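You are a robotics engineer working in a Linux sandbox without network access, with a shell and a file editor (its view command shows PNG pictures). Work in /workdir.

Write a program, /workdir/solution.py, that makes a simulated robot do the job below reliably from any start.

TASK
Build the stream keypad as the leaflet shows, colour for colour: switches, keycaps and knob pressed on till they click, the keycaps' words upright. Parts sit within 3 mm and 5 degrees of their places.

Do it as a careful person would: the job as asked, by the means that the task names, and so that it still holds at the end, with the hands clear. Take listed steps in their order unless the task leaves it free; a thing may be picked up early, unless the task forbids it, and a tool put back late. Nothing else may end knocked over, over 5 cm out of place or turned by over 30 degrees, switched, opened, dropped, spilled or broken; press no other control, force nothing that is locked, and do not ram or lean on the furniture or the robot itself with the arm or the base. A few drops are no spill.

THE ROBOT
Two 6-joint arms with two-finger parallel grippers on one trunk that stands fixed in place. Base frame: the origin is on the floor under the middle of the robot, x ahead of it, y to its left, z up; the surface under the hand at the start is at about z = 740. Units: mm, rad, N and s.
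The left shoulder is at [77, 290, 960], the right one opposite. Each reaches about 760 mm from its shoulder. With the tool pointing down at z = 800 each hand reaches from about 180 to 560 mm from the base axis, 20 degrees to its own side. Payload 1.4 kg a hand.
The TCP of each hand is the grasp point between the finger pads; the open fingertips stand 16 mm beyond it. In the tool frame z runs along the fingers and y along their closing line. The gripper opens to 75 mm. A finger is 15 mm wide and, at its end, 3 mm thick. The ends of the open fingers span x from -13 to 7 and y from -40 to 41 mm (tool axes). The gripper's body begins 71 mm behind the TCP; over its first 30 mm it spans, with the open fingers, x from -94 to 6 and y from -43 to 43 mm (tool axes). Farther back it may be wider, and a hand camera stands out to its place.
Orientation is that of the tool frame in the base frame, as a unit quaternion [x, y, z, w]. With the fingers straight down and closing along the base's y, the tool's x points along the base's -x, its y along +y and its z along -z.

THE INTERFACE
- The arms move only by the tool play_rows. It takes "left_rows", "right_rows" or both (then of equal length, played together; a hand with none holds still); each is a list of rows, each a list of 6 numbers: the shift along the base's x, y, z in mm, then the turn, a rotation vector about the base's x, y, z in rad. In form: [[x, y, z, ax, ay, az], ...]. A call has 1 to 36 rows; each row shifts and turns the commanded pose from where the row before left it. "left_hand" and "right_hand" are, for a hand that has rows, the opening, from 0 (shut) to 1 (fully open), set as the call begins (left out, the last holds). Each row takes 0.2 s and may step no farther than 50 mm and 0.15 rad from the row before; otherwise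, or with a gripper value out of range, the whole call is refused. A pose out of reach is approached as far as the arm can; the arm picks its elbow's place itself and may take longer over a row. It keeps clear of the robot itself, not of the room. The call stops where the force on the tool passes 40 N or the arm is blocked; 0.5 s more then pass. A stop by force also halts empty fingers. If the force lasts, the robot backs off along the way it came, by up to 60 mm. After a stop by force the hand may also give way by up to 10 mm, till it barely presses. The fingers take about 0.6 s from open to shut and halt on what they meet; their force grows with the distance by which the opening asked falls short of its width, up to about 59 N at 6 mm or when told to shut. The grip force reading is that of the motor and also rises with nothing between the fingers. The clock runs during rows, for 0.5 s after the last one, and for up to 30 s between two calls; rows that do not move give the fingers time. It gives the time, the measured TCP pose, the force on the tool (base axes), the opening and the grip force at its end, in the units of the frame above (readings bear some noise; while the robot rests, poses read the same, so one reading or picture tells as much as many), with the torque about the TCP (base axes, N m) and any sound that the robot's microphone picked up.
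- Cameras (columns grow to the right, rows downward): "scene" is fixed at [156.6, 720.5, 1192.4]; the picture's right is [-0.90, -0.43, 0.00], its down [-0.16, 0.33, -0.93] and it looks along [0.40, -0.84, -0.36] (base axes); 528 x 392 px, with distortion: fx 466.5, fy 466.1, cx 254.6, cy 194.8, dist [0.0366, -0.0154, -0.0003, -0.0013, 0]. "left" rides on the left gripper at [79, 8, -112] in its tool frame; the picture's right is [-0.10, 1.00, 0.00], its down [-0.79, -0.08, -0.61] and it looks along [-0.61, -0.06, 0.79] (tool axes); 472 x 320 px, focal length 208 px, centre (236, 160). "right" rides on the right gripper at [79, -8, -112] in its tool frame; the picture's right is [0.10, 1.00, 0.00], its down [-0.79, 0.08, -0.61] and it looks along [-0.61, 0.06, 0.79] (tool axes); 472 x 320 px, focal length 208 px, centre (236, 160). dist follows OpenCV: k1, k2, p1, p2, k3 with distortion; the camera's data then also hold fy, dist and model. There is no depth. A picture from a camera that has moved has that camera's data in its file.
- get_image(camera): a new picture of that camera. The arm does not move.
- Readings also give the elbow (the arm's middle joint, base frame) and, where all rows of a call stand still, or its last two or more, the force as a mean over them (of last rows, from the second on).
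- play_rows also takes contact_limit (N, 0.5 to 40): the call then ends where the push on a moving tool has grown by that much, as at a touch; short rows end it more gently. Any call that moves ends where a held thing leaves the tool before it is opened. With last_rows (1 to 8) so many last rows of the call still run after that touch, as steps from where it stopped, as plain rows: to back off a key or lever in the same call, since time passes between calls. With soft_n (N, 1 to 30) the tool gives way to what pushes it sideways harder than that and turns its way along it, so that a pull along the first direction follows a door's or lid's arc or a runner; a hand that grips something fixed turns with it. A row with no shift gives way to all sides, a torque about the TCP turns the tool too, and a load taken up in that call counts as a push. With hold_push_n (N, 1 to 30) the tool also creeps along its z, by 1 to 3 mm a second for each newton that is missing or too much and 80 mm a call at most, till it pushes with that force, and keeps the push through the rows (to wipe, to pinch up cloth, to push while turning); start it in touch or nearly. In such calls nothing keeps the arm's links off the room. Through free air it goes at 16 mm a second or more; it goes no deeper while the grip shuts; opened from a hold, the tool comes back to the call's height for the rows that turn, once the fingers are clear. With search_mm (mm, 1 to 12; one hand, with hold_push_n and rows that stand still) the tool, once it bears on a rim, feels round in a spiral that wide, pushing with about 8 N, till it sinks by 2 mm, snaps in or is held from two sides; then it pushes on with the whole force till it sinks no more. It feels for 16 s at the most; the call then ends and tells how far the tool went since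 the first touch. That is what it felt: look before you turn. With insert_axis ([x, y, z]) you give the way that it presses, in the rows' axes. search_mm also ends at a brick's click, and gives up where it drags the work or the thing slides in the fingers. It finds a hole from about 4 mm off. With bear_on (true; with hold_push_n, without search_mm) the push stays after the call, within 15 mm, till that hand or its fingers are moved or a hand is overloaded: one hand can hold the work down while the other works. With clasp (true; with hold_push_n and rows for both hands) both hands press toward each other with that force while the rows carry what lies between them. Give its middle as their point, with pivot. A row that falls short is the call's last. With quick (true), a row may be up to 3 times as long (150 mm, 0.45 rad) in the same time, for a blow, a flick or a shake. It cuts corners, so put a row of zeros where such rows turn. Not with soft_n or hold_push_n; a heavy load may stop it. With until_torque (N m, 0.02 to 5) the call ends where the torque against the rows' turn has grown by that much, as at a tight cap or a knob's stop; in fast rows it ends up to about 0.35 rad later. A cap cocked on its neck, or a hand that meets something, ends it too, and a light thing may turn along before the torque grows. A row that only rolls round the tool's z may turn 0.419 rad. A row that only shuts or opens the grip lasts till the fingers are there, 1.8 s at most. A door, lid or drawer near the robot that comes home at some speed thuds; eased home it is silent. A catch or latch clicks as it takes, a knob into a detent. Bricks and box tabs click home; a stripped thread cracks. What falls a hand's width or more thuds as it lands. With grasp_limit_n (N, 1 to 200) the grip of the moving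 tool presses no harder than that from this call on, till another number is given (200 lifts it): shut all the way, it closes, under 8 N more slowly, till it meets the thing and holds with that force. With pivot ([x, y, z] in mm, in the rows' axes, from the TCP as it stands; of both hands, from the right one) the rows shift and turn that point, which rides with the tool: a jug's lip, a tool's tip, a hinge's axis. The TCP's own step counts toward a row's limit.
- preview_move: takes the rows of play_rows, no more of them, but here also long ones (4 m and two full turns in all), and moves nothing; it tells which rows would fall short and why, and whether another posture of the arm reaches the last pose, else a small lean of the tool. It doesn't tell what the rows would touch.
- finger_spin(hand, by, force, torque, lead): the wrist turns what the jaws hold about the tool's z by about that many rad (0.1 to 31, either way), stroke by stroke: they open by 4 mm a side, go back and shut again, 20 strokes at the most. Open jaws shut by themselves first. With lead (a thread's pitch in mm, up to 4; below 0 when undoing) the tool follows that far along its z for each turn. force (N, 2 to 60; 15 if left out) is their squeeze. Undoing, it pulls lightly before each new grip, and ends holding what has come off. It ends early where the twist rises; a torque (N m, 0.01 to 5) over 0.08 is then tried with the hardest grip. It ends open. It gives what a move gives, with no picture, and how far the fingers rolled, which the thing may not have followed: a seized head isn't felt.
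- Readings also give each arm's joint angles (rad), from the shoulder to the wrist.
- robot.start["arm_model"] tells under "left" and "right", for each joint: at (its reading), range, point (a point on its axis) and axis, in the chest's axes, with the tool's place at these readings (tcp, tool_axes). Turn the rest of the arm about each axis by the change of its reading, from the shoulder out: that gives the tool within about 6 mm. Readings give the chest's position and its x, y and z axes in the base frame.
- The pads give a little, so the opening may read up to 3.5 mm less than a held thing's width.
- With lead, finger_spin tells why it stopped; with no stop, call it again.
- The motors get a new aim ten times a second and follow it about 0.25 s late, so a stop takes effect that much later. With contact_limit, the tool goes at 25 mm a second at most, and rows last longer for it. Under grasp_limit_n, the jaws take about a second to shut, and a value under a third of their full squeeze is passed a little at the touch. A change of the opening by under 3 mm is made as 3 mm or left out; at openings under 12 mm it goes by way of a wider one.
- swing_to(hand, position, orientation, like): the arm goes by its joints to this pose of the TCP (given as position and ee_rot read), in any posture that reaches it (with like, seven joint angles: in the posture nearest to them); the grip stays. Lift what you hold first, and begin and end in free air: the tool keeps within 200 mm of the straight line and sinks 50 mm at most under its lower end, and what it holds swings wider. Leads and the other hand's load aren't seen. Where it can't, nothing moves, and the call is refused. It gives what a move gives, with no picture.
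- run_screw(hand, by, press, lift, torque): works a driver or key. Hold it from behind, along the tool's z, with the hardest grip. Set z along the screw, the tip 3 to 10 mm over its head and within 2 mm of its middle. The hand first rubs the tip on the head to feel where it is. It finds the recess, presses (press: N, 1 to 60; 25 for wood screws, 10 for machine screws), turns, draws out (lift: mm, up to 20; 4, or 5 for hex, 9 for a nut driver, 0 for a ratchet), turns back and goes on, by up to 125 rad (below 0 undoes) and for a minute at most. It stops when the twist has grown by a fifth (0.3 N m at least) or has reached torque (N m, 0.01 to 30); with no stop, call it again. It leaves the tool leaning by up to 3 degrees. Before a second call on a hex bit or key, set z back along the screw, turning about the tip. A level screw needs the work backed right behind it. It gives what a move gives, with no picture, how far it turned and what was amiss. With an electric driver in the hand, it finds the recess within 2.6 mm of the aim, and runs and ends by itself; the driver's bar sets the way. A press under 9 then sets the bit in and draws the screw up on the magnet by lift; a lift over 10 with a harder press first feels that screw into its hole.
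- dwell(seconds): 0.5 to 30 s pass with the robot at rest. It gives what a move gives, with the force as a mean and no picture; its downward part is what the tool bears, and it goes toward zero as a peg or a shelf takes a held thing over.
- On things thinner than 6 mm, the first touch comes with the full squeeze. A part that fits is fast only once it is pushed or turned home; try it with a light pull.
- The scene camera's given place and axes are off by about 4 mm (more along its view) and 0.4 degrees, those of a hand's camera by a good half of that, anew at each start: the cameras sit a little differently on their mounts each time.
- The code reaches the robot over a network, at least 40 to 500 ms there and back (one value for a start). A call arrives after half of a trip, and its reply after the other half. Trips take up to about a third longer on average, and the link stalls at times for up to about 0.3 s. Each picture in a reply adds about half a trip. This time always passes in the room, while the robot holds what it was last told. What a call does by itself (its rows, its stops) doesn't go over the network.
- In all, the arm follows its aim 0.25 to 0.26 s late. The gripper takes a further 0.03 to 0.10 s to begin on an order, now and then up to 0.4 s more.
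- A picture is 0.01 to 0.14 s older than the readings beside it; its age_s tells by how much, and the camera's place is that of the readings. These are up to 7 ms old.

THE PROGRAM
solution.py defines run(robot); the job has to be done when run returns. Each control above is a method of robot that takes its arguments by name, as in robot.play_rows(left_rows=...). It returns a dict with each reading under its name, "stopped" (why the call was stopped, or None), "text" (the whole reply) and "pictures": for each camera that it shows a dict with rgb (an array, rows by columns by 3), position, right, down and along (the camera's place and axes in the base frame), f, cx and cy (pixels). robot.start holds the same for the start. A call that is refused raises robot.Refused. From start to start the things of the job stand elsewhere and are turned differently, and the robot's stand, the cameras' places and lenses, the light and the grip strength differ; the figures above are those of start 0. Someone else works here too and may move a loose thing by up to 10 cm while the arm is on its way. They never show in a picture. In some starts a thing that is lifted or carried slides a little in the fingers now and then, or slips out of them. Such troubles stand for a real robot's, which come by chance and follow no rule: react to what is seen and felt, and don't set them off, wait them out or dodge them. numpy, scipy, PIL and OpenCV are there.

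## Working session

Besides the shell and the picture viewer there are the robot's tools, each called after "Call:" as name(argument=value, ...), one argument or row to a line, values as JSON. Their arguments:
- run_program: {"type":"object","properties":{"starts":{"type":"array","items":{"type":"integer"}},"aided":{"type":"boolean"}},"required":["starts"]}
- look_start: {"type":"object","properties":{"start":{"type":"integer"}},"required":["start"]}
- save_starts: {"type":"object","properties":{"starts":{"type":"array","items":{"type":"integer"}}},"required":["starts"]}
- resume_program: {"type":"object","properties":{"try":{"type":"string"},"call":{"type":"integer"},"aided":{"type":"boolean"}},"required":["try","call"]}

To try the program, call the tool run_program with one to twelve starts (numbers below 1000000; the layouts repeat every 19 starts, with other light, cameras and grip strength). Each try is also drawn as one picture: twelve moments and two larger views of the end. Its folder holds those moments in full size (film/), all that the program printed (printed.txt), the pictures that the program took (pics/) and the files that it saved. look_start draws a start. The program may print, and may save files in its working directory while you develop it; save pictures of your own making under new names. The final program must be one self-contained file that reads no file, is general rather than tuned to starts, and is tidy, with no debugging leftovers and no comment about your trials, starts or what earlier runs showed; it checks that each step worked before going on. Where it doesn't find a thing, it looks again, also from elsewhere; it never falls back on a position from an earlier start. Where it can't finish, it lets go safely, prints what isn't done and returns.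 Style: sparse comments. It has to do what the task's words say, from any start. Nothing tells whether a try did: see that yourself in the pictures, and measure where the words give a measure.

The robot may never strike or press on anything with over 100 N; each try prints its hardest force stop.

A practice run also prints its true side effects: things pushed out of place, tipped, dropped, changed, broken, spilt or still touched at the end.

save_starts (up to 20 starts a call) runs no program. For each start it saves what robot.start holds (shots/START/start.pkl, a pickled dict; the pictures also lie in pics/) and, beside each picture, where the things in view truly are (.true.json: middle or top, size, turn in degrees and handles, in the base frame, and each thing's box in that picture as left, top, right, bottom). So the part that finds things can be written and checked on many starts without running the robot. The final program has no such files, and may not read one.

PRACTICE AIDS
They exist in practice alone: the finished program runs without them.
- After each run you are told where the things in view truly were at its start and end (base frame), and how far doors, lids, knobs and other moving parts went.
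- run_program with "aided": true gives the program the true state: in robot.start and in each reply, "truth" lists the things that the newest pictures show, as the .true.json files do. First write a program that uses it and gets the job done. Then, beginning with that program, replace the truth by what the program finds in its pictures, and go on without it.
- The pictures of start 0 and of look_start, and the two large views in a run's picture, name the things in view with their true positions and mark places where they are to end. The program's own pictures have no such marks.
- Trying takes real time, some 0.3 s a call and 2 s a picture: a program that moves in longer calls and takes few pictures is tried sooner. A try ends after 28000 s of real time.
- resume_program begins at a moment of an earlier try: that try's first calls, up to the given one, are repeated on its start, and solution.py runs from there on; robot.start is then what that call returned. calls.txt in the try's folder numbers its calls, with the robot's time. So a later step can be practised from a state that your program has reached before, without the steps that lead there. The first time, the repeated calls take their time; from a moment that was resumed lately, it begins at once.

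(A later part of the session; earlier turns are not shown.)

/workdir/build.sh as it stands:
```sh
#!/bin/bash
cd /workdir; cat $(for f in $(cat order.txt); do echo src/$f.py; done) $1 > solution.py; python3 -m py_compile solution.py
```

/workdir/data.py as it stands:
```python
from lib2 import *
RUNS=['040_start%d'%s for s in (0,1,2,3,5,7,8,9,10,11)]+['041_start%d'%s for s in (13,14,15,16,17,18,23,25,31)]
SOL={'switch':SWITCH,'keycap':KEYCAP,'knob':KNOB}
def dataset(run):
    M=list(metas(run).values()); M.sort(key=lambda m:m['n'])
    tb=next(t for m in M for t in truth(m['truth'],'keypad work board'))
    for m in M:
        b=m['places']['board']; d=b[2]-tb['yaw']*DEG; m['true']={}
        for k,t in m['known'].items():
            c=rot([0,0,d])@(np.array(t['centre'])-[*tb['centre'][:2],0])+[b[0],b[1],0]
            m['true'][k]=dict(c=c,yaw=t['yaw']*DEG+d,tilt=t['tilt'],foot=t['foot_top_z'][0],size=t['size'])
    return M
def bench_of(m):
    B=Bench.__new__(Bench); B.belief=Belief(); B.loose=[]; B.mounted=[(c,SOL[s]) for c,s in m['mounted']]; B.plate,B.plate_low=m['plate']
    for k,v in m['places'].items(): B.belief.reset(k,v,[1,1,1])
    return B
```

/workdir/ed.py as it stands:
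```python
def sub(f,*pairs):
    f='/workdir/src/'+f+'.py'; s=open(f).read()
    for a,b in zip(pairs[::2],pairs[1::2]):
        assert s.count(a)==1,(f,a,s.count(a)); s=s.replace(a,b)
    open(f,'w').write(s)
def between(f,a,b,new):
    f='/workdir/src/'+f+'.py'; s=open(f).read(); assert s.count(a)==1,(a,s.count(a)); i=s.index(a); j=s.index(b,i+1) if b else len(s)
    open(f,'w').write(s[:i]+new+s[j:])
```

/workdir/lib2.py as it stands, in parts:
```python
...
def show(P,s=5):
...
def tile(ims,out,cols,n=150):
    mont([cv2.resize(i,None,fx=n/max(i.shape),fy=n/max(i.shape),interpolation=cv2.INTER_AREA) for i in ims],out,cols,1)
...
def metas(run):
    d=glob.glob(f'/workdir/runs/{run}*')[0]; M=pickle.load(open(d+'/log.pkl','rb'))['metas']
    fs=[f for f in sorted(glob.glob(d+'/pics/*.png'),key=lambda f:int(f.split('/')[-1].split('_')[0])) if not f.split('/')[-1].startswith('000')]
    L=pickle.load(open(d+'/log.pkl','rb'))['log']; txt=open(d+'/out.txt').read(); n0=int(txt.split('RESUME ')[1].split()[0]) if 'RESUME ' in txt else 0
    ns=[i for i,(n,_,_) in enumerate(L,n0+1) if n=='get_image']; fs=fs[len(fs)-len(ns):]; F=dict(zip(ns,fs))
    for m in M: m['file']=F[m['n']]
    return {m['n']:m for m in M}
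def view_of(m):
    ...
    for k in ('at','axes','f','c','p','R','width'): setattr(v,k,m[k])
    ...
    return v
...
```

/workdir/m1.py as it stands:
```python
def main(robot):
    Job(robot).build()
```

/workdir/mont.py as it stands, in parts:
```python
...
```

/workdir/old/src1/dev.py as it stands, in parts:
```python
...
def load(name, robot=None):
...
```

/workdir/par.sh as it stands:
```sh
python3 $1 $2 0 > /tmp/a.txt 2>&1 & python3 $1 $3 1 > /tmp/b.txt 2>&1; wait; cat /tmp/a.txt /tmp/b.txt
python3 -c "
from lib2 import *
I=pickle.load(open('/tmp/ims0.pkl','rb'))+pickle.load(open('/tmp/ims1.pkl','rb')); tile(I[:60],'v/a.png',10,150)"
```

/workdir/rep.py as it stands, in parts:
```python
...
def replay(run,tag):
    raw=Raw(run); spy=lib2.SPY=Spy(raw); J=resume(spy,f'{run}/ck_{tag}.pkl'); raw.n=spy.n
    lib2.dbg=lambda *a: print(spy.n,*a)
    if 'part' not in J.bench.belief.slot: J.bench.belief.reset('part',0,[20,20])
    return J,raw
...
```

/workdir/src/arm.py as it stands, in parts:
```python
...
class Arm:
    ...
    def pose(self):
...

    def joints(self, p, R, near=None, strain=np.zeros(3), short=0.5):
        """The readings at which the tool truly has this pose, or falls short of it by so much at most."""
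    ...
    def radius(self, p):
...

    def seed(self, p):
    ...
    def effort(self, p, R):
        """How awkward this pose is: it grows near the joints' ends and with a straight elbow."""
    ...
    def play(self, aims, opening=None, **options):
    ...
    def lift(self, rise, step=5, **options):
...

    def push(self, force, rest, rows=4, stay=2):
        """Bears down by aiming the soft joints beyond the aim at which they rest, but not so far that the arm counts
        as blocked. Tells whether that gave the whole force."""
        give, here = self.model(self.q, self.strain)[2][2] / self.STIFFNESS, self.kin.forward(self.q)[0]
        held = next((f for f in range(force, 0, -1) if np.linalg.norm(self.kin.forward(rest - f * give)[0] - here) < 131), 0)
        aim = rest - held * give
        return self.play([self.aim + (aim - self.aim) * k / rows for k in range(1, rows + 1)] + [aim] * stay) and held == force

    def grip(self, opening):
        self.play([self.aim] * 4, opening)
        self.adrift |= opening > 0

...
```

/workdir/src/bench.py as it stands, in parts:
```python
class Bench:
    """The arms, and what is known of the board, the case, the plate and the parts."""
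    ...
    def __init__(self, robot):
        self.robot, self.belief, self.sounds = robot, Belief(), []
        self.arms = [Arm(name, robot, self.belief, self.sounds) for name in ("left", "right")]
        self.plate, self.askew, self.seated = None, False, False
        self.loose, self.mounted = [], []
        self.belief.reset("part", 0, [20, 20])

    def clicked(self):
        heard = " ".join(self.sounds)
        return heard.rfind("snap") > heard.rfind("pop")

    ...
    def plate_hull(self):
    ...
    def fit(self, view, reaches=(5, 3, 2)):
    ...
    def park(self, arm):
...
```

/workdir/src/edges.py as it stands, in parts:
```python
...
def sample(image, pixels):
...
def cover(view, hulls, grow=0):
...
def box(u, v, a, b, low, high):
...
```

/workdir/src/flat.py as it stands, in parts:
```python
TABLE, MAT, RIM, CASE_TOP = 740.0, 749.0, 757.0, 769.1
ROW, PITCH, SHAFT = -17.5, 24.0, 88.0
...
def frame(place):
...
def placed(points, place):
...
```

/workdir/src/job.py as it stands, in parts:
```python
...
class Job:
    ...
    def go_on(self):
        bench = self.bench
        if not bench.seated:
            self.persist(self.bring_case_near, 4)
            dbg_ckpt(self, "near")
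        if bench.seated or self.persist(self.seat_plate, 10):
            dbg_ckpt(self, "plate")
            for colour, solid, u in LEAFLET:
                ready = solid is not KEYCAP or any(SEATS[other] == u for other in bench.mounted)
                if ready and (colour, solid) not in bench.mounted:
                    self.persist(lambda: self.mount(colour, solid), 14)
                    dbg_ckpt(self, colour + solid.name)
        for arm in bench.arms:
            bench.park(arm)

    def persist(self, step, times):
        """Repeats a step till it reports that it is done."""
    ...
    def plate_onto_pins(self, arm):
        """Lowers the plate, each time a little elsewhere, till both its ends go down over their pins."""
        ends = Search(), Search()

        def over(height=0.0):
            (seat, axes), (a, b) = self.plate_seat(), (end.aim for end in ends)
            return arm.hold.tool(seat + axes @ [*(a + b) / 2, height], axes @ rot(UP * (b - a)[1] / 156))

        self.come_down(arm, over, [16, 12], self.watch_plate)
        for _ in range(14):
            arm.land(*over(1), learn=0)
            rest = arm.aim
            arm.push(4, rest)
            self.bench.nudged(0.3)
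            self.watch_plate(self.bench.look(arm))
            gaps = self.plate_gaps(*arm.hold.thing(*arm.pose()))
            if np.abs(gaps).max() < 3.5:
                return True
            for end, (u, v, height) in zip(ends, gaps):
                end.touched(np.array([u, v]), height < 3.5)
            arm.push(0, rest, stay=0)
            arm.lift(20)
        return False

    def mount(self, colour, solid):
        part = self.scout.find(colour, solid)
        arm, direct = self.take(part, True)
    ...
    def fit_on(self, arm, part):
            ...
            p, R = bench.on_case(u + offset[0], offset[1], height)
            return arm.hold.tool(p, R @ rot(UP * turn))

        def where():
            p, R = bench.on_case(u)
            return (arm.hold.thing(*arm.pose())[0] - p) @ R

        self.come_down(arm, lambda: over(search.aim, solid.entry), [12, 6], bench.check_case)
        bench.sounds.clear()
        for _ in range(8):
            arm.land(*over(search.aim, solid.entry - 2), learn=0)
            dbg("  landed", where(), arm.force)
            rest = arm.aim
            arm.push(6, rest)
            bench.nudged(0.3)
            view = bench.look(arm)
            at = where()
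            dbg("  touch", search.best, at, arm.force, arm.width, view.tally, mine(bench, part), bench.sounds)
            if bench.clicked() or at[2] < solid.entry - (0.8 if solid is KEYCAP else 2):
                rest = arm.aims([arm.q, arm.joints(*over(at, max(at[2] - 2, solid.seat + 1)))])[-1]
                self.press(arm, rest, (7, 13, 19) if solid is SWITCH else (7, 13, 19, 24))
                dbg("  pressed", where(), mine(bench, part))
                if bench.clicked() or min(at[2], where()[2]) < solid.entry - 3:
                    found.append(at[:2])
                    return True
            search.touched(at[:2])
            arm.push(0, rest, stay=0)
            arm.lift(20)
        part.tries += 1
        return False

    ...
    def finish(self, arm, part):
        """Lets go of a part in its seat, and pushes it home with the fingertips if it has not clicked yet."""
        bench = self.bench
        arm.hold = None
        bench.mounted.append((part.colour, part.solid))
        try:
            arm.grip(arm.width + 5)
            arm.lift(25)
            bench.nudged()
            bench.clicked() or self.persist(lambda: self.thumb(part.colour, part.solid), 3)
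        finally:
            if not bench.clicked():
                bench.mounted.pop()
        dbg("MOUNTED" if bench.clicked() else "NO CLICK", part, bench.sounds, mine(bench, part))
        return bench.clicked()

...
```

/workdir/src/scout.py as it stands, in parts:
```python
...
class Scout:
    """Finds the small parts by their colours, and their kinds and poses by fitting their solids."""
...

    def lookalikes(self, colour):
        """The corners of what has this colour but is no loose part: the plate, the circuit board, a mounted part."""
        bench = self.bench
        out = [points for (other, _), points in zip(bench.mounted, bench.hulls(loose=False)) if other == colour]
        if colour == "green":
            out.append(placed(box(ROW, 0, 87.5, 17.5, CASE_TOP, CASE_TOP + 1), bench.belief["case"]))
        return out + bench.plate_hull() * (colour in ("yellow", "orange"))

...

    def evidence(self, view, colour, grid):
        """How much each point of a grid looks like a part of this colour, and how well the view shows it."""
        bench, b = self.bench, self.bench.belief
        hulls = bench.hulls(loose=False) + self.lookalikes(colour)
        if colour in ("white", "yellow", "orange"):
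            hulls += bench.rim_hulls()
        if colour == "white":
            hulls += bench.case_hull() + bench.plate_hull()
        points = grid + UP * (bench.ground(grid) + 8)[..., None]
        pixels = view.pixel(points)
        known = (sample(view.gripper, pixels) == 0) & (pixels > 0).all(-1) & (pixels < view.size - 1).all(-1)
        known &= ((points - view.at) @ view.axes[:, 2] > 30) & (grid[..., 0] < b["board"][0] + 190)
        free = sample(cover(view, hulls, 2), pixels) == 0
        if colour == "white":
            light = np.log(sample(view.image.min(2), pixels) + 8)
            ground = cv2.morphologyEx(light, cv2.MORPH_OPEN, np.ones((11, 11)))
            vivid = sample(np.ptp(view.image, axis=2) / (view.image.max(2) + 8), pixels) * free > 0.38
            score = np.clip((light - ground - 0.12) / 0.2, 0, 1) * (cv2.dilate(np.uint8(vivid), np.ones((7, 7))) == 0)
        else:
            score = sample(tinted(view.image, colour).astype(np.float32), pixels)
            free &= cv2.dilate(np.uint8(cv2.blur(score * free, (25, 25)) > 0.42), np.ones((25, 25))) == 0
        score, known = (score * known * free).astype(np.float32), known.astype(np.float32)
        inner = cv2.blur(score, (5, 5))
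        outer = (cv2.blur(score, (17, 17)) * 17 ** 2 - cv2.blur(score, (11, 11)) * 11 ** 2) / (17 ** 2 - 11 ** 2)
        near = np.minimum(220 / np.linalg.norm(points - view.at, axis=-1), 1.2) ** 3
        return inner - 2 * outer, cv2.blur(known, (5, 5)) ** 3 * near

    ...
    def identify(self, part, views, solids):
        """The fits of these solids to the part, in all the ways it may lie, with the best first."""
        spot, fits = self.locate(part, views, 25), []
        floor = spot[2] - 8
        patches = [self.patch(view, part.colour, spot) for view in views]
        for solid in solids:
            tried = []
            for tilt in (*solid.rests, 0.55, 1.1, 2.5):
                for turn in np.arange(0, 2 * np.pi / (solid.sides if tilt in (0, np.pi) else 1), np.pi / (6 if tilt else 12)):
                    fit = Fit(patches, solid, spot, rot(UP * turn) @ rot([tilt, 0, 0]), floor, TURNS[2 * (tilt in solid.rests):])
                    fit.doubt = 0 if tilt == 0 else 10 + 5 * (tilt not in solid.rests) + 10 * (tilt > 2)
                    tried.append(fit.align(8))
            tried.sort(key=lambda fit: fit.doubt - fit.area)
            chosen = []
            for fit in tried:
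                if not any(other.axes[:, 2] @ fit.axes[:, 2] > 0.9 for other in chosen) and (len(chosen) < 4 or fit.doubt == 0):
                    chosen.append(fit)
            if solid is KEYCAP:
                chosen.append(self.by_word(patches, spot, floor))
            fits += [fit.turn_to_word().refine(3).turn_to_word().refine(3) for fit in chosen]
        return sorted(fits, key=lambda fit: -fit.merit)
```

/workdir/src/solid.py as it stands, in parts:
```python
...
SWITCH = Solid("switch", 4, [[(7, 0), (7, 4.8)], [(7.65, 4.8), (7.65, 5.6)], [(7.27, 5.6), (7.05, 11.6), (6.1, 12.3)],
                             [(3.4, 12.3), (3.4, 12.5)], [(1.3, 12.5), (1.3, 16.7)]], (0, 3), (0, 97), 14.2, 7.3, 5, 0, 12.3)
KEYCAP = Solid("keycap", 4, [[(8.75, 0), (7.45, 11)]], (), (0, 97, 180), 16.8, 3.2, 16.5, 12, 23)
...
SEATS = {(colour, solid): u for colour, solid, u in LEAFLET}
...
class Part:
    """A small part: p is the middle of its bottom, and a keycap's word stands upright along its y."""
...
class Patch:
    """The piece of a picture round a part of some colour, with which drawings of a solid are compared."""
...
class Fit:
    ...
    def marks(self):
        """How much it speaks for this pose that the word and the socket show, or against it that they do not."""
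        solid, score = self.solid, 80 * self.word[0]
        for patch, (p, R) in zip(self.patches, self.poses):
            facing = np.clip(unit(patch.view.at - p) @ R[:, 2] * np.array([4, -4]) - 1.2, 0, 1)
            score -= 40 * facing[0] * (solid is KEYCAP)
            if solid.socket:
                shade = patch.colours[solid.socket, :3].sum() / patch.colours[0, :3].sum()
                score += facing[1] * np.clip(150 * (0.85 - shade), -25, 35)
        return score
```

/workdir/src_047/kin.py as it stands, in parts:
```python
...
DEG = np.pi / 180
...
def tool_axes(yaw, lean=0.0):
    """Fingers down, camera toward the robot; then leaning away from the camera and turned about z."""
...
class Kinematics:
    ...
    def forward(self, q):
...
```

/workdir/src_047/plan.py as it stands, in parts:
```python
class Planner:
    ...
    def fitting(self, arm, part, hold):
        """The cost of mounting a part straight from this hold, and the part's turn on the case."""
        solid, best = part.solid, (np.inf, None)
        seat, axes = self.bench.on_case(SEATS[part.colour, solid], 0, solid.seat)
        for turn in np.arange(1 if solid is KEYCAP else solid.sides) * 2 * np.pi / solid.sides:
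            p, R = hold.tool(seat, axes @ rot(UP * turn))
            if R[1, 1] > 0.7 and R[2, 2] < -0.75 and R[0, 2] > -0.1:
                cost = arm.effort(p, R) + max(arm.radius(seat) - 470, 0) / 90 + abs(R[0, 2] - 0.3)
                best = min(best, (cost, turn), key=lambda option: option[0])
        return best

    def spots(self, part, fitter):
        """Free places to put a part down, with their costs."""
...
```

View /workdir/v/a.png

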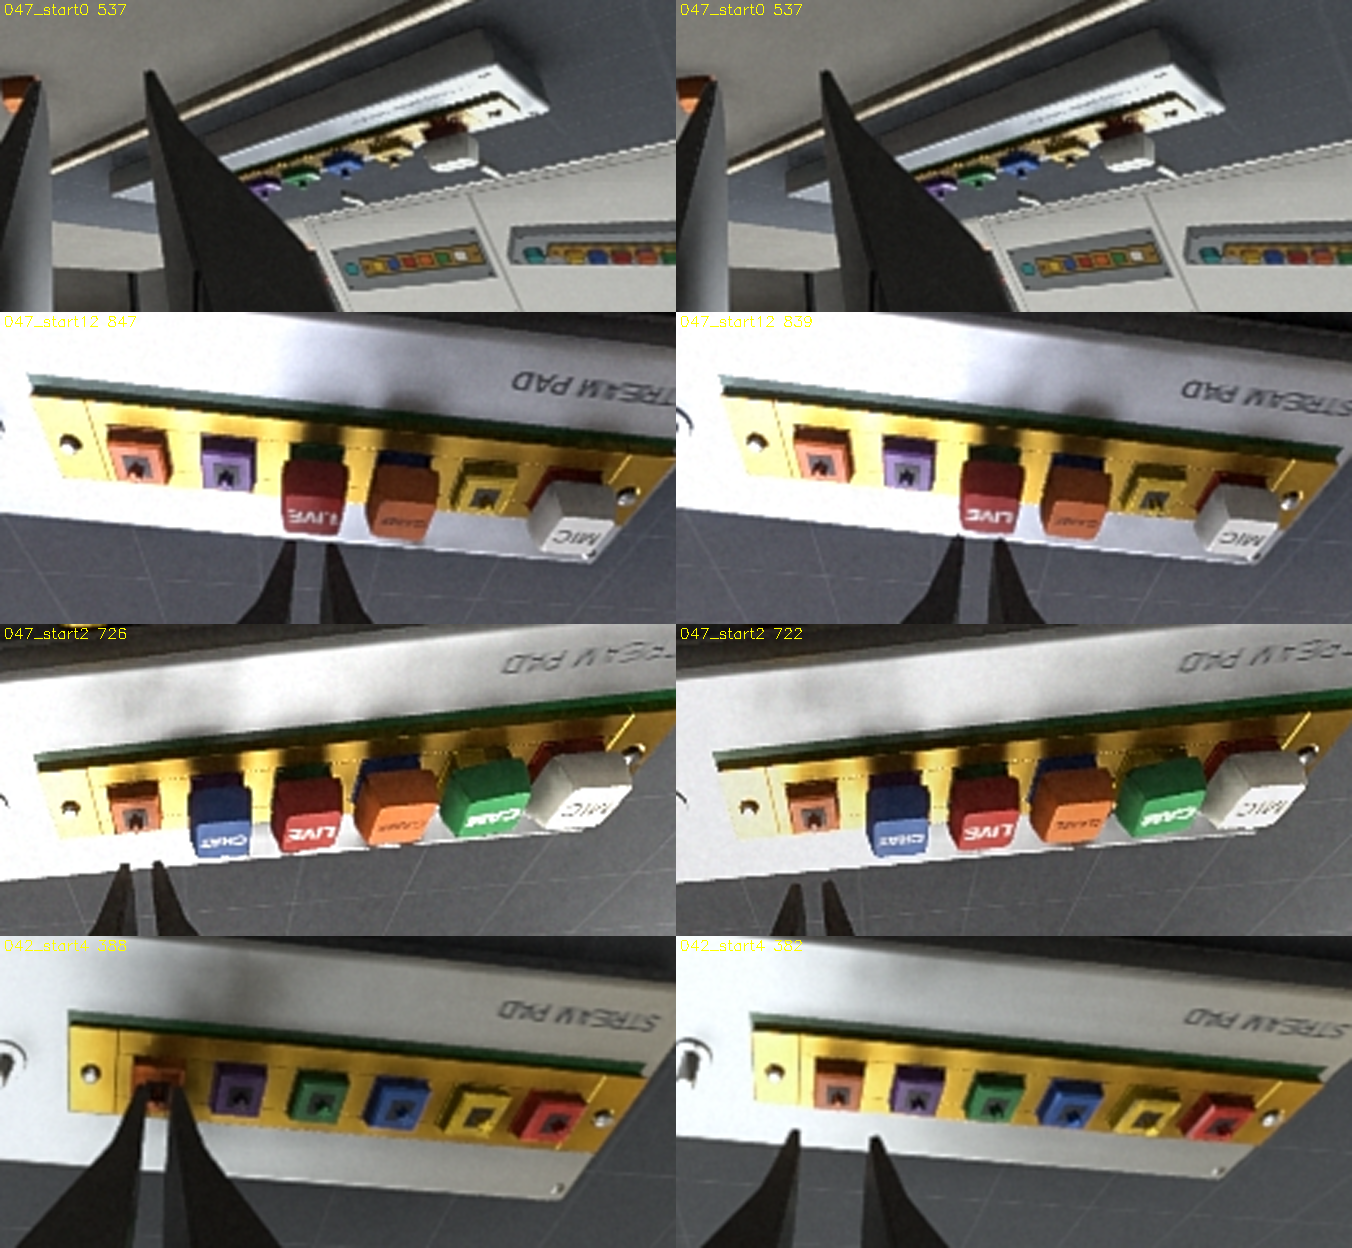

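```bash
cd /workdir && python3 - <<'EOF'
from lib2 import *
for run in ('047_start0','047_start12','047_start2','042_start4'):
    M=metas(run); S={'brass':[],'yellow':[],'orange':[],'pcb':[],'green':[]}
    for n in sorted(M):
        m=M[n]; mo=[tuple(x) for x in m['mounted']]
        if not 2<=len(mo)<=7: continue
        v=view_of(m); P=m['places']['case']
        if np.linalg.norm(v.at-placed([ROW,0,775],P))>260 or v.at[2]<850: continue
        hsv=cv2.cvtColor(cv2.GaussianBlur(v.image,(0,0),.8),cv2.COLOR_RGB2HSV)
        hull=lambda c,s:placed(box(SEATS[c,s],0,7,7,775,781),P)
        parts=cover(v,[placed(box(SEATS[c,{'switch':SWITCH,'keycap':KEYCAP}[s]],0,9,9,774,792),P) for c,s in mo],2)|v.gripper
        if m['hold']: parts|=cover(v,[m['hold'][2]@v.R.T+v.p],4)
        er=lambda k:cv2.erode(k,np.ones((3,3)))>0
        ok=(hsv[...,1]>.35)&(hsv[...,2]>30)
        b=hsv[er(cover(v,[placed(box(ROW,0,85,13,773,774),P)]))&(parts==0)&ok][:,0]
        if len(b)<100: continue
        b0=np.median(b); S['brass'].append(np.r_[b0,np.percentile(b,[2,10,90,98])-b0])
        for c in ('yellow','orange'):
            if (c,'switch') in mo:
                h=hsv[er(cover(v,[hull(c,SWITCH)]))&(v.gripper==0)&ok][:,0]
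                if len(h)>40: S[c].append(np.r_[np.median(h),np.percentile(h,[10,50,90])-b0])
    print(run,*['\n  %s n=%d %s'%(k,len(x),np.percentile(x,[5,50,95],axis=0).T.round(1).tolist()) for k,x in S.items() if x])
EOF
```

```text
047_start0 
  brass n=57 [[39.9, 47.0, 53.6], [-12.9, -7.7, -2.1], [-11.0, -5.1, -1.1], [1.2, 4.2, 8.9], [2.0, 8.0, 13.9]] 
  yellow n=49 [[43.8, 44.7, 45.7], [-11.4, -5.5, 0.2], [-8.5, -2.7, 3.4], [-6.8, -1.2, 6.1]] 
  orange n=11 [[21.2, 21.8, 22.2], [-30.8, -27.7, -26.6], [-25.1, -22.7, -21.2], [-20.9, -19.5, 131.3]]
047_start12 
  brass n=81 [[39.3, 43.3, 54.4], [-11.4, -4.5, -2.4], [-9.0, -2.8, -1.5], [1.4, 5.1, 15.5], [2.0, 8.2, 18.5]] 
  yellow n=52 [[41.7, 43.7, 45.2], [-10.5, -1.6, 1.4], [-9.0, 1.3, 5.0], [-6.6, 3.5, 10.8]] 
  orange n=35 [[17.9, 19.3, 22.4], [-34.8, -28.2, -23.0], [-31.4, -24.1, -20.1], [-26.7, -19.4, 231.2]]
047_start2 
  brass n=42 [[40.3, 42.2, 49.8], [-13.9, -5.4, -2.7], [-8.6, -3.5, -1.9], [5.9, 9.3, 13.5], [7.6, 14.5, 23.0]] 
  yellow n=42 [[39.1, 42.7, 45.5], [-11.2, -2.3, 1.5], [-8.5, 0.6, 4.9], [-6.5, 3.7, 8.3]] 
  orange n=10 [[20.5, 20.9, 22.5], [-30.1, -22.3, -21.7], [-27.3, -19.8, -19.6], [-24.1, -16.8, -15.0]]
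042_start4 
  brass n=72 [[36.3, 41.3, 52.3], [-15.5, -4.5, -2.9], [-13.2, -3.0, -1.6], [1.5, 8.6, 17.8], [2.6, 12.5, 33.1]] 
  yellow n=69 [[38.2, 40.5, 101.6], [-15.8, -2.6, 2.2], [-11.9, 0.7, 61.5], [-10.6, 2.8, 75.8]] 
  orange n=17 [[19.8, 20.5, 22.5], [-29.6, -23.0, -20.0], [-24.6, -19.3, -17.8], [-18.6, -15.1, 259.0]]
```

```bash
cd /workdir && cat > t20.py <<'EOF'
from lib2 import *
st=pickle.load(open('shots/0/start.pkl','rb'))
class Rb: start=st
B=Bench(Rb()); a=B.arms[0]
for y in (100,0):
  for al in (0,.1,.2,.3):
    row=[]
    for lean in (9,17,25,33,41):
        R=tool_axes(0,lean*DEG); p=np.array([520,y,798.])
        try:
            q=a.joints(p,R,a.seed(p)); J=a.kin.forward(q)[2]; d=np.array([al,0,-1])
            F=max(f for f in range(60) if np.linalg.norm(a.kin.forward(q+f*d@J[:3]/a.STIFFNESS)[0]-p)<131)
            row.append('%d'%F)
        except Trouble: row.append(' -')
    print(y,al,*row)
EOF
python3 t20.py
```

```text
100 0 32 28 24 21 18
100 0.1 35 32 27 23 20
100 0.2 38 36 31 27 23
100 0.3 40 40 36 31 26
0 0  - 26 22 20 18
0 0.1  - 28 25 22 19
0 0.2  - 30 27 24 21
0 0.3  - 31 29 26 23
```

```bash
cd /workdir && cat > e2.py <<'EOF'
from ed import *
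between('arm','    def push(','    def grip(','''    def bear(self, force, q, rest):
        """The most of this force with which the soft joints can bear down at q before the arm counts as blocked,
        and the aim for it, which lies beyond the one at rest. A slant spares the wrist."""
        here, _, J = self.kin.forward(q)
        for part, slant in product(range(force, 0, -1), (0, 0.07, 0.14, 0.2)):
            aim = rest + part * np.array([slant, 0, -1]) @ J[:3] / self.STIFFNESS
            if np.linalg.norm(self.kin.forward(aim)[0] - here) < 130:
                return part, aim
        return 0, rest

    def push(self, force, rest, stay=2):
        """Bears down, and tells whether with the whole force."""
        part, aim = self.bear(force, self.q, rest)
        return self.play([*np.linspace(self.aim, aim, 5)[1:]] + [aim] * stay) and part == force

''')
sub('plan','''                cost = arm.effort(p, R) + max(arm.radius(seat) - 470, 0) / 90 + abs(R[0, 2] - 0.3)
''','''                cost = arm.effort(p, R) + max(arm.radius(seat) - 470, 0) / 90 + abs(R[0, 2] - 0.3)
                if cost < best[0] and solid is not SWITCH:
                    q = arm.joints(p, R, arm.seed(p))
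                    cost += 0.8 * (26 - arm.bear(26, q, q)[0])
''')
sub('job','''        bench.sounds.clear()
        for _ in range(8):
''','''        bench.sounds.clear()
        presses = 0
        for _ in range(8):
''','''(7, 13, 19) if solid is SWITCH else (7, 13, 19, 24))''','''(7, 13, 19) if solid is SWITCH else (7, 13, 19, 24, 29))
                presses += 1''',
'if bench.clicked() or min(at[2], where()[2]) < solid.entry - 3:','if bench.clicked() or (solid is SWITCH and min(at[2], where()[2]) < solid.entry - 3):',
'''            arm.push(0, rest, stay=0)
            arm.lift(20)
        part.tries += 1
''','''            arm.push(0, rest, stay=0)
            arm.lift(20)
            if presses == 3:
                break
        part.tries += 1
''','"""Lets go of a part in its seat, and pushes it home with the fingertips if it has not clicked yet."""','"""Lets go of a part in its seat. A switch, which slides in the fingers, may still need a push from their tips."""',
'''        for arm in bench.arms:
            bench.park(arm)

''','''        for arm in bench.arms:
            self.persist(lambda: bench.park(arm) or True, 3)

''')
sub('bench','''        self.plate, self.askew, self.seated = None, False, False
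''','''        self.plate_on_board, self.askew, self.seated = None, False, False
''','''    def clicked(self):''','''    @property
    def plate(self):
        """The pose of the plate while it lies loose; it moves with the board."""
        if self.plate_on_board:
            R, t = frame(self.belief["board"])
            return R @ self.plate_on_board[0] + t, R @ self.plate_on_board[1]

    @plate.setter
    def plate(self, pose):
        R, t = frame(self.belief["board"])
        self.plate_on_board = pose and (R.T @ (pose[0] - t), R.T @ pose[1])

    def clicked(self):''')
between('scout','    def lookalikes(','    def evidence(','''    def lookalikes(self, view, colour, grow):
        """Where a picture has this colour but no loose part: on the plate, the circuit board or a mounted part."""
        bench = self.bench
        hulls = [points for (other, _), points in zip(bench.mounted, bench.hulls(loose=False)) if other == colour]
        for v, half in (((-15.5, 2), (15.5, 2)) if bench.seated else ((0, 17.5),)) * (colour == "green"):
            hulls.append(placed(box(ROW, v, 87.5, half, CASE_TOP, CASE_TOP + 1), bench.belief["case"]))
        brass = cover(view, bench.plate_hull() * (colour in ("yellow", "orange")), grow)
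        if colour == "orange":
            brass[cv2.cvtColor(cv2.blur(view.image, (3, 3)), cv2.COLOR_RGB2HSV)[..., 0] < 26] = 0
        return brass | cover(view, hulls, grow)

    def patch(self, view, colour, middle):
        return Patch(view, colour, middle, view.fingers | self.lookalikes(view, colour, 1), 18)

''')
sub('scout','hulls = bench.hulls(loose=False) + self.lookalikes(colour)','hulls = bench.hulls(loose=False)',
'free = sample(cover(view, hulls, 2), pixels) == 0','free = sample(cover(view, hulls, 2) | self.lookalikes(view, colour, 2), pixels) == 0')
EOF
python3 e2.py && ./build.sh m1.py && sed -i "s/B.plate,B.plate_low=m\['plate'\]/B.plate_on_board=None; B.seated=False/" data.py && sed -i "s/    if 'part' not in J.bench/    B=J.bench\n    if 'plate' in B.__dict__: B.plate=B.__dict__.pop('plate')\n    if 'part' not in J.bench/" rep.py && cat > t21.py <<'EOF'
# identify again from recorded inspections: t21.py run colour a b
from data import *
def bench2(m):
    B=bench_of(m); B.seated=m['plate'][1]; B.plate=m['plate'][0]; return B
run,colour,a,b=sys.argv[1],sys.argv[2],int(sys.argv[3]),int(sys.argv[4]); M=metas(run); ms=[]; ims=[]
for n in sorted(M):
    m=M[n]
    if not a<=n<=b: continue
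    if m.get('inspect',[0])[0]!=colour or len(ms)==2: ms=[]
    if m.get('inspect',[0])[0]!=colour: continue
    ms.append(m); S=Scout(bench2(m),None); part=Part(colour,m['fit'][2]); V=[view_of(x) for x in ms]
    F=S.identify(part,V,[s for c,s in SEATS if c==colour]); f=F[0]
    print(n,len(V),['%s %.0f: %.0f (a%.0f m%.0f)'%(g.solid.name[:3],np.degrees(np.arccos(np.clip(g.R[2,2],-1,1))),g.merit,g.area,g.marks()/len(V)) for g in F[:4]],np.round(f.gain))
    P=f.patches[-1]; P.solid,P.p,P.R=f.solid,*f.poses[-1]; ims.append(show(P,3))
tile(ims,'v/a.png',10,130)
EOF
python3 t21.py 047_start12 green 430 600
```

```text
432 1 ['swi 0: 243 (a278 m0)', 'key 28: 230 (a319 m-39)', 'key 97: 228 (a318 m-23)', 'swi 17: 224 (a279 m0)'] [508.]
434 2 ['key 27: 261 (a347 m-35)', 'key 0: 259 (a346 m-34)', 'key 0: 254 (a341 m-35)', 'swi 0: 254 (a288 m0)'] [525. 654.]
436 1 ['key 23: 272 (a358 m-36)', 'key 97: 258 (a357 m-22)', 'swi 16: 250 (a303 m0)', 'swi 0: 246 (a289 m0)'] [882.]
438 2 ['key 152: 283 (a334 m-17)', 'key 33: 276 (a343 m-9)', 'key 23: 264 (a353 m-35)', 'key 0: 257 (a343 m-38)'] [ 613. 1008.]
440 1 ['key 40: 261 (a316 m0)', 'key 20: 255 (a332 m-33)', 'swi 0: 239 (a280 m0)', 'key 97: 239 (a331 m-22)'] [652.]
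460 1 ['key 26: 279 (a362 m-36)', 'swi 25: 268 (a317 m0)', 'swi 31: 247 (a300 m0)', 'swi 0: 243 (a282 m0)'] [569.]
462 2 ['key 180: 345 (a356 m-22)', 'key 24: 275 (a368 m-35)', 'key 0: 262 (a354 m-34)', 'key 0: 262 (a351 m-34)'] [703. 826.]
464 1 ['key 180: 336 (a349 m-22)', 'key 29: 269 (a365 m-39)', 'swi 0: 266 (a305 m0)', 'key 42: 264 (a333 m-6)'] [952.]
466 2 ['key 180: 346 (a356 m-22)', 'key 0: 260 (a345 m-37)', 'key 28: 256 (a346 m-34)', 'key 0: 254 (a340 m-37)'] [920. 927.]
469 1 ['key 180: 314 (a328 m-22)', 'key 42: 268 (a330 m-3)', 'key 24: 267 (a355 m-33)', 'swi 0: 248 (a294 m0)'] [953.]
489 1 ['key 22: 261 (a345 m-37)', 'swi 27: 255 (a304 m0)', 'swi 24: 255 (a303 m0)', 'key 97: 236 (a321 m-27)'] [528.]
491 2 ['key 180: 330 (a340 m-22)', 'key 25: 248 (a339 m-38)', 'key 44: 245 (a311 m-11)', 'swi 0: 244 (a284 m0)'] [652. 935.]
512 1 ['key 27: 283 (a368 m-38)', 'key 40: 277 (a330 m-5)', 'swi 28: 254 (a305 m0)', 'swi 0: 251 (a286 m0)'] [577.]
514 2 ['key 180: 335 (a347 m-22)', 'key 44: 264 (a332 m-11)', 'key 27: 261 (a352 m-37)', 'swi 0: 255 (a292 m0)'] [733. 936.]
516 1 ['key 180: 384 (a394 m-22)', 'key 25: 326 (a408 m-37)', 'key 97: 311 (a402 m-22)', 'key 0: 297 (a382 m-32)'] [972.]
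518 2 ['key 180: 376 (a388 m-22)', 'key 23: 296 (a385 m-37)', 'key 0: 292 (a374 m-36)', 'key 0: 292 (a374 m-36)'] [950. 843.]
521 1 ['key 180: 330 (a342 m-22)', 'key 43: 286 (a348 m-6)', 'key 25: 283 (a371 m-35)', 'swi 0: 261 (a301 m0)'] [961.]
542 1 ['key 21: 255 (a341 m-38)', 'swi 24: 250 (a298 m0)', 'swi 28: 249 (a297 m0)', 'swi 0: 231 (a270 m0)'] [533.]
544 2 ['key 180: 328 (a341 m-22)', 'key 23: 257 (a350 m-36)', 'key 41: 248 (a310 m-5)', 'swi 0: 246 (a285 m0)'] [673. 802.]
546 1 ['key 180: 336 (a350 m-22)', 'key 28: 270 (a367 m-39)', 'swi 0: 269 (a307 m0)', 'key 42: 265 (a336 m-7)'] [955.]
548 2 ['key 180: 338 (a351 m-22)', 'key 0: 264 (a349 m-37)', 'key 0: 263 (a349 m-37)', 'key 26: 256 (a347 m-35)'] [948. 802.]
569 1 ['key 29: 275 (a358 m-35)', 'key 40: 268 (a322 m-5)', 'swi 27: 250 (a303 m0)', 'swi 0: 246 (a282 m0)'] [586.]
571 2 ['key 180: 330 (a342 m-22)', 'key 44: 262 (a326 m-9)', 'key 26: 257 (a348 m-37)', 'swi 0: 254 (a291 m0)'] [713. 916.]
573 1 ['key 180: 380 (a390 m-22)', 'key 25: 322 (a406 m-38)', 'key 97: 304 (a396 m-22)', 'key 0: 297 (a383 m-33)'] [975.]
575 2 ['key 180: 376 (a387 m-22)', 'key 24: 297 (a386 m-37)', 'key 0: 295 (a377 m-37)', 'key 0: 295 (a377 m-37)'] [957. 898.]
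578 1 ['key 180: 327 (a339 m-22)', 'key 44: 281 (a341 m-4)', 'key 25: 273 (a363 m-38)', 'swi 0: 257 (a299 m0)'] [957.]
```

```bash
cd /workdir && python3 - <<'EOF'
from ed import *
sub('scout','''                if not any(other.axes[:, 2] @ fit.axes[:, 2] > 0.9 for other in chosen) and (len(chosen) < 4 or fit.doubt == 0):
                    chosen.append(fit)''','''                if all(other.axes[:, 2] @ fit.axes[:, 2] < 0.9 for other in chosen) and (len(chosen) < 4 or abs(fit.axes[2, 2]) > 0.99):
                    chosen.append(fit)''')
EOF
./build.sh m1.py; sed -i "s/ (a%.0f m%.0f)'/ (a%.0f)'/; s/,g.marks()\/len(V))/)/" t21.py; python3 t21.py 047_start12 green 430 495; cp v/a.png v/b.png; bash par.sh t9.py 0,2,3,5,8,10,12,14,16,18 1,4,6,7,9,11,13,15,17 2>&1 | grep -v "^OK.*tilt 9[0-9]/9" | cut -c1-200
```

```text
432 1 ['key 180: 294 (a303)', 'swi 0: 243 (a278)', 'key 28: 230 (a319)', 'key 97: 228 (a318)'] [665.]
434 2 ['key 180: 317 (a329)', 'key 27: 261 (a347)', 'key 0: 259 (a346)', 'key 0: 254 (a341)'] [670. 757.]
436 1 ['key 180: 328 (a341)', 'key 23: 272 (a358)', 'key 97: 258 (a357)', 'swi 16: 250 (a303)'] [957.]
438 2 ['key 180: 340 (a352)', 'key 152: 283 (a334)', 'key 33: 276 (a343)', 'key 23: 264 (a353)'] [910. 969.]
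440 1 ['key 180: 311 (a321)', 'key 40: 261 (a316)', 'key 20: 255 (a332)', 'swi 0: 239 (a280)'] [910.]
460 1 ['key 180: 336 (a343)', 'key 26: 279 (a362)', 'swi 25: 268 (a317)', 'swi 31: 247 (a300)'] [699.]
462 2 ['key 180: 345 (a356)', 'key 24: 275 (a368)', 'key 0: 262 (a354)', 'key 0: 262 (a351)'] [703. 826.]
464 1 ['key 180: 336 (a349)', 'key 29: 269 (a365)', 'swi 0: 266 (a305)', 'key 42: 264 (a333)'] [952.]
466 2 ['key 180: 346 (a356)', 'key 0: 260 (a345)', 'key 28: 256 (a346)', 'key 0: 254 (a340)'] [920. 927.]
469 1 ['key 180: 314 (a328)', 'key 42: 268 (a330)', 'key 24: 267 (a355)', 'swi 0: 248 (a294)'] [953.]
489 1 ['key 180: 325 (a332)', 'key 22: 261 (a345)', 'swi 27: 255 (a304)', 'swi 24: 255 (a303)'] [653.]
491 2 ['key 180: 330 (a340)', 'key 25: 248 (a339)', 'key 44: 245 (a311)', 'swi 0: 244 (a284)'] [652. 935.]
BAD 040_start0 ('blue', 'keycap') keycap tilt 30/38 dyaw 173 [ 3.8 -3.7 -1.5] [ 3.  -0.   8.3  0.2] other 73 alt 30 cost 866 area 329 1.9s
OK  040_start2 ('orange', 'keycap') keycap tilt 0/0 dyaw 0 [-0.1  0.3  0.5] [11.3 -0.3  7.3 -0.2] other 68 alt 99 cost 478 area 307 2.0s
OK  040_start10 ('red', 'keycap') keycap tilt 29/36 dyaw 176 [ 1.  -5.2 -1.6] [0. 0. 0. 0.] other 88 alt 57 cost 648 area 297 1.8s
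OK  041_start31 ('teal', 'knob') knob tilt 0/0 dyaw -19 [3.3 0.2 0.4] [0. 0. 0. 0.] other 99 alt 9 cost 1005 area 466 1.3s
[[45.66, 54.24, 88.97, 99.0, 212.22, 234.22], [19.3, 34.05, 97.07, 99.0, 182.35, 194.41], [0.0, 0.0, 0.15, 0.39, 1.16, 1.46], [0.2, 0.32, 0.83, 1.28, 5.13, 7.8]]
BAD 040_start1 ('blue', 'switch') keycap tilt 163/0 dyaw 6 [33.8 -9.2 -0.2] [0. 0. 0. 0.] other 39 alt 2 cost 938 area 216 2.5s
OK  040_start11 ('white', 'keycap') keycap tilt 30/30 dyaw 1 [ 0.3 -0.3  0.3] [37.4 -0.1  0.6  0.2] other 99 alt 212 cost 541 area 176 1.8s
OK  041_start16 ('orange', 'keycap') keycap tilt 0/0 dyaw -1 [1.3 8.3 0.5] [8.3 0.1 7.6 0. ] other 87 alt 61 cost 849 area 328 1.9s
OK  041_start18 ('orange', 'switch') switch tilt 0/0 dyaw -0 [1.6 4.1 0.4] [0. 0. 0. 0.] other 2 alt 98 cost 504 area 256 2.0s
OK  041_start25 ('teal', 'knob') knob tilt 0/0 dyaw 19 [ 3.1 -0.7  0.4] [0. 0. 0. 0.] other 99 alt 1 cost 727 area 501 0.9s
[[17.0, 35.79, 95.17, 99.0, 201.45, 232.68], [2.55, 34.43, 96.85, 105.35, 192.78, 217.37], [0.0, 0.0, 0.18, 0.44, 1.29, 2.97], [0.11, 0.25, 0.74, 1.33, 8.16, 16.7]]
```

```bash
cd /workdir && python3 - <<'EOF'
from lib2 import *
for f in (0,1):
  for run,k,t,F in pickle.load(open(f'/tmp/all{f}.pkl','rb')):
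    if k[0]=='teal' or (run,k) in(('041_start18',('orange','switch')),): print(run,k,['%s %.0f: m%.0f a%.0f c%.0f k%.0f'%(n[:3],np.degrees(np.arccos(np.clip(R[2,2],-1,1))),m,a,c,m-a+.1*c+d) for n,R,p,d,a,c,w,m in F[:3]])
EOF
```

```text
040_start0 ('teal', 'knob') ['kno 0: m543 a589 c461 k-0', 'kno 180: m503 a586 c547 k-8', 'kno 90: m446 a540 c832 k0']
040_start2 ('teal', 'knob') ['kno 0: m429 a475 c460 k0', 'kno 180: m388 a475 c597 k-7', 'kno 90: m338 a419 c708 k0']
040_start3 ('teal', 'knob') ['kno 0: m542 a584 c416 k-0', 'kno 180: m508 a586 c495 k-8', 'kno 18: m407 a534 c1115 k0']
040_start7 ('teal', 'knob') ['kno 0: m466 a525 c595 k-0', 'kno 180: m437 a526 c642 k-5', 'kno 90: m401 a491 c794 k-0']
040_start10 ('teal', 'knob') ['kno 0: m468 a548 c794 k0', 'kno 180: m430 a552 c950 k-7', 'kno 24: m320 a511 c1762 k0']
041_start13 ('teal', 'knob') ['kno 0: m570 a618 c479 k0', 'kno 180: m533 a618 c560 k-9', 'kno 90: m483 a576 c826 k0']
041_start15 ('teal', 'knob') ['kno 0: m492 a540 c487 k0', 'kno 180: m458 a536 c533 k-6', 'kno 90: m404 a490 c760 k0']
041_start17 ('teal', 'knob') ['kno 0: m520 a608 c875 k0', 'kno 180: m484 a609 c956 k-9', 'kno 90: m367 a508 c1314 k-0']
041_start23 ('teal', 'knob') ['kno 0: m514 a582 c677 k0', 'kno 180: m493 a592 c703 k-9', 'kno 90: m465 a563 c879 k0']
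041_start31 ('teal', 'knob') ['kno 0: m365 a466 c1005 k-0', 'kno 180: m356 a481 c979 k-8', 'kno 90: m304 a433 c1186 k0']
040_start1 ('teal', 'knob') ['kno 0: m441 a534 c930 k0', 'kno 180: m402 a536 c1060 k-7', 'kno 90: m309 a448 c1290 k0']
040_start5 ('teal', 'knob') ['kno 0: m499 a543 c445 k-0', 'kno 180: m468 a543 c502 k-5', 'kno 16: m406 a503 c824 k0']
040_start8 ('teal', 'knob') ['kno 0: m502 a575 c729 k-0', 'kno 180: m457 a568 c843 k-7', 'kno 90: m412 a521 c991 k0']
040_start9 ('teal', 'knob') ['kno 0: m579 a612 c334 k0', 'kno 180: m541 a620 c495 k-9', 'kno 19: m389 a541 c1369 k-0']
040_start11 ('teal', 'knob') ['kno 0: m435 a506 c710 k0', 'kno 180: m400 a509 c824 k-6', 'kno 90: m340 a449 c991 k-0']
041_start14 ('teal', 'knob') ['kno 0: m472 a556 c835 k0', 'kno 180: m456 a570 c869 k-7', 'kno 90: m429 a543 c1038 k0']
041_start16 ('teal', 'knob') ['kno 0: m543 a625 c815 k-0', 'kno 180: m509 a625 c884 k-8', 'kno 90: m392 a524 c1190 k-3']
041_start18 ('orange', 'switch') ['swi 0: m206 a256 c504 k-0', 'key 0: m204 a274 c793 k9', 'key 180: m162 a256 c859 k11']
041_start18 ('teal', 'knob') ['kno 0: m421 a497 c765 k0', 'kno 180: m380 a494 c892 k-5', 'kno 90: m301 a427 c1159 k-0']
041_start25 ('teal', 'knob') ['kno 0: m428 a501 c727 k0', 'kno 180: m428 a524 c681 k-8', 'kno 21: m291 a471 c1646 k0']
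```

View /workdir/v/a.png

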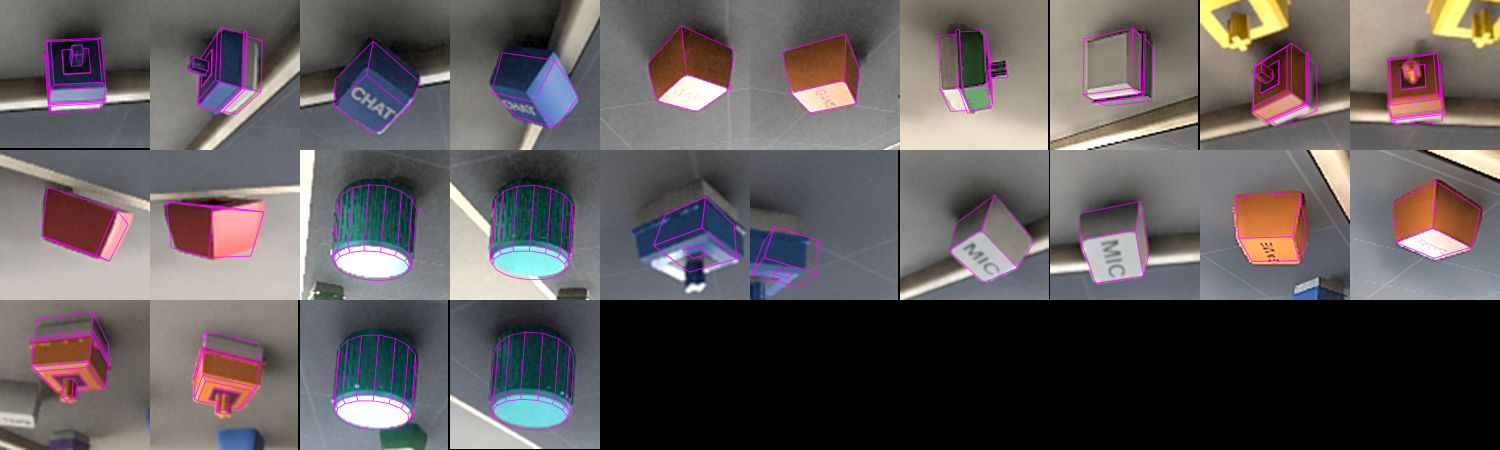

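```bash
cd /workdir && python3 - <<'EOF'
from ed import *
sub('scout','10 * (tilt > 2)','15 * (tilt > 2)')
sub('solid','np.clip(150 * (0.85 - shade), -25, 35)','np.clip(200 * (0.8 - shade), -35, 45)')
EOF
./build.sh m1.py; python3 t21.py 047_start12 green 430 470; python3 rep.py 047_start0 whitekeycap 560 | cut -c1-170 | tail -8
```

```text
432 1 ['key 180: 299 (a303)', 'swi 0: 243 (a278)', 'key 28: 230 (a319)', 'key 97: 228 (a318)'] [665.]
434 2 ['key 180: 322 (a329)', 'key 27: 261 (a347)', 'key 0: 259 (a346)', 'key 0: 254 (a341)'] [670. 757.]
436 1 ['key 180: 333 (a341)', 'key 23: 272 (a358)', 'swi 16: 250 (a303)', 'key 97: 248 (a357)'] [957.]
438 2 ['key 180: 345 (a352)', 'key 33: 276 (a343)', 'key 23: 264 (a353)', 'key 0: 257 (a343)'] [910. 969.]
440 1 ['key 180: 316 (a321)', 'key 40: 261 (a316)', 'key 20: 255 (a332)', 'swi 0: 239 (a280)'] [910.]
460 1 ['key 180: 341 (a343)', 'key 26: 279 (a362)', 'swi 25: 268 (a317)', 'swi 31: 247 (a300)'] [699.]
462 2 ['key 180: 350 (a356)', 'key 24: 275 (a368)', 'key 0: 262 (a354)', 'key 0: 262 (a351)'] [703. 826.]
464 1 ['key 180: 341 (a349)', 'key 29: 269 (a365)', 'swi 0: 266 (a305)', 'key 42: 264 (a333)'] [952.]
466 2 ['key 180: 351 (a356)', 'key 0: 260 (a345)', 'key 28: 256 (a346)', 'key 0: 254 (a340)'] [920. 927.]
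469 1 ['key 180: 319 (a328)', 'key 42: 268 (a330)', 'key 24: 267 (a355)', 'swi 0: 248 (a294)'] [953.]
539   hover 24 [0.2 0.4 1.7] [0.  0.6 1.8]
541   track [ 0.4 -0.5  0. ] 1.2 area 173 gain 774 [1.6 0.1 0.2 0. ] [(52, 42), (36, 23)] | ERR [ 2.  -0.9  0.5] dyaw 2 tilt 0/0
541     sighted [-0.3  0.4  0. ]
541   hover 18 [-1.9  0.4 -1.3] [-0.2  0.   1.4]
543   track [ 0.2 -0.6  0. ] -1.0 area 172 gain 784 [1.5 0.  0.3 0. ] [(57, 42), (38, 30)] | ERR [ 1.9 -1.   0.5] dyaw 1 tilt 0/0
543     sighted [-0.2  0.4  0. ]
543   hover 18 [-1.6  1.7 -0.3] [-0.2  0.7  1.6]
end (545, 'get_image')
```

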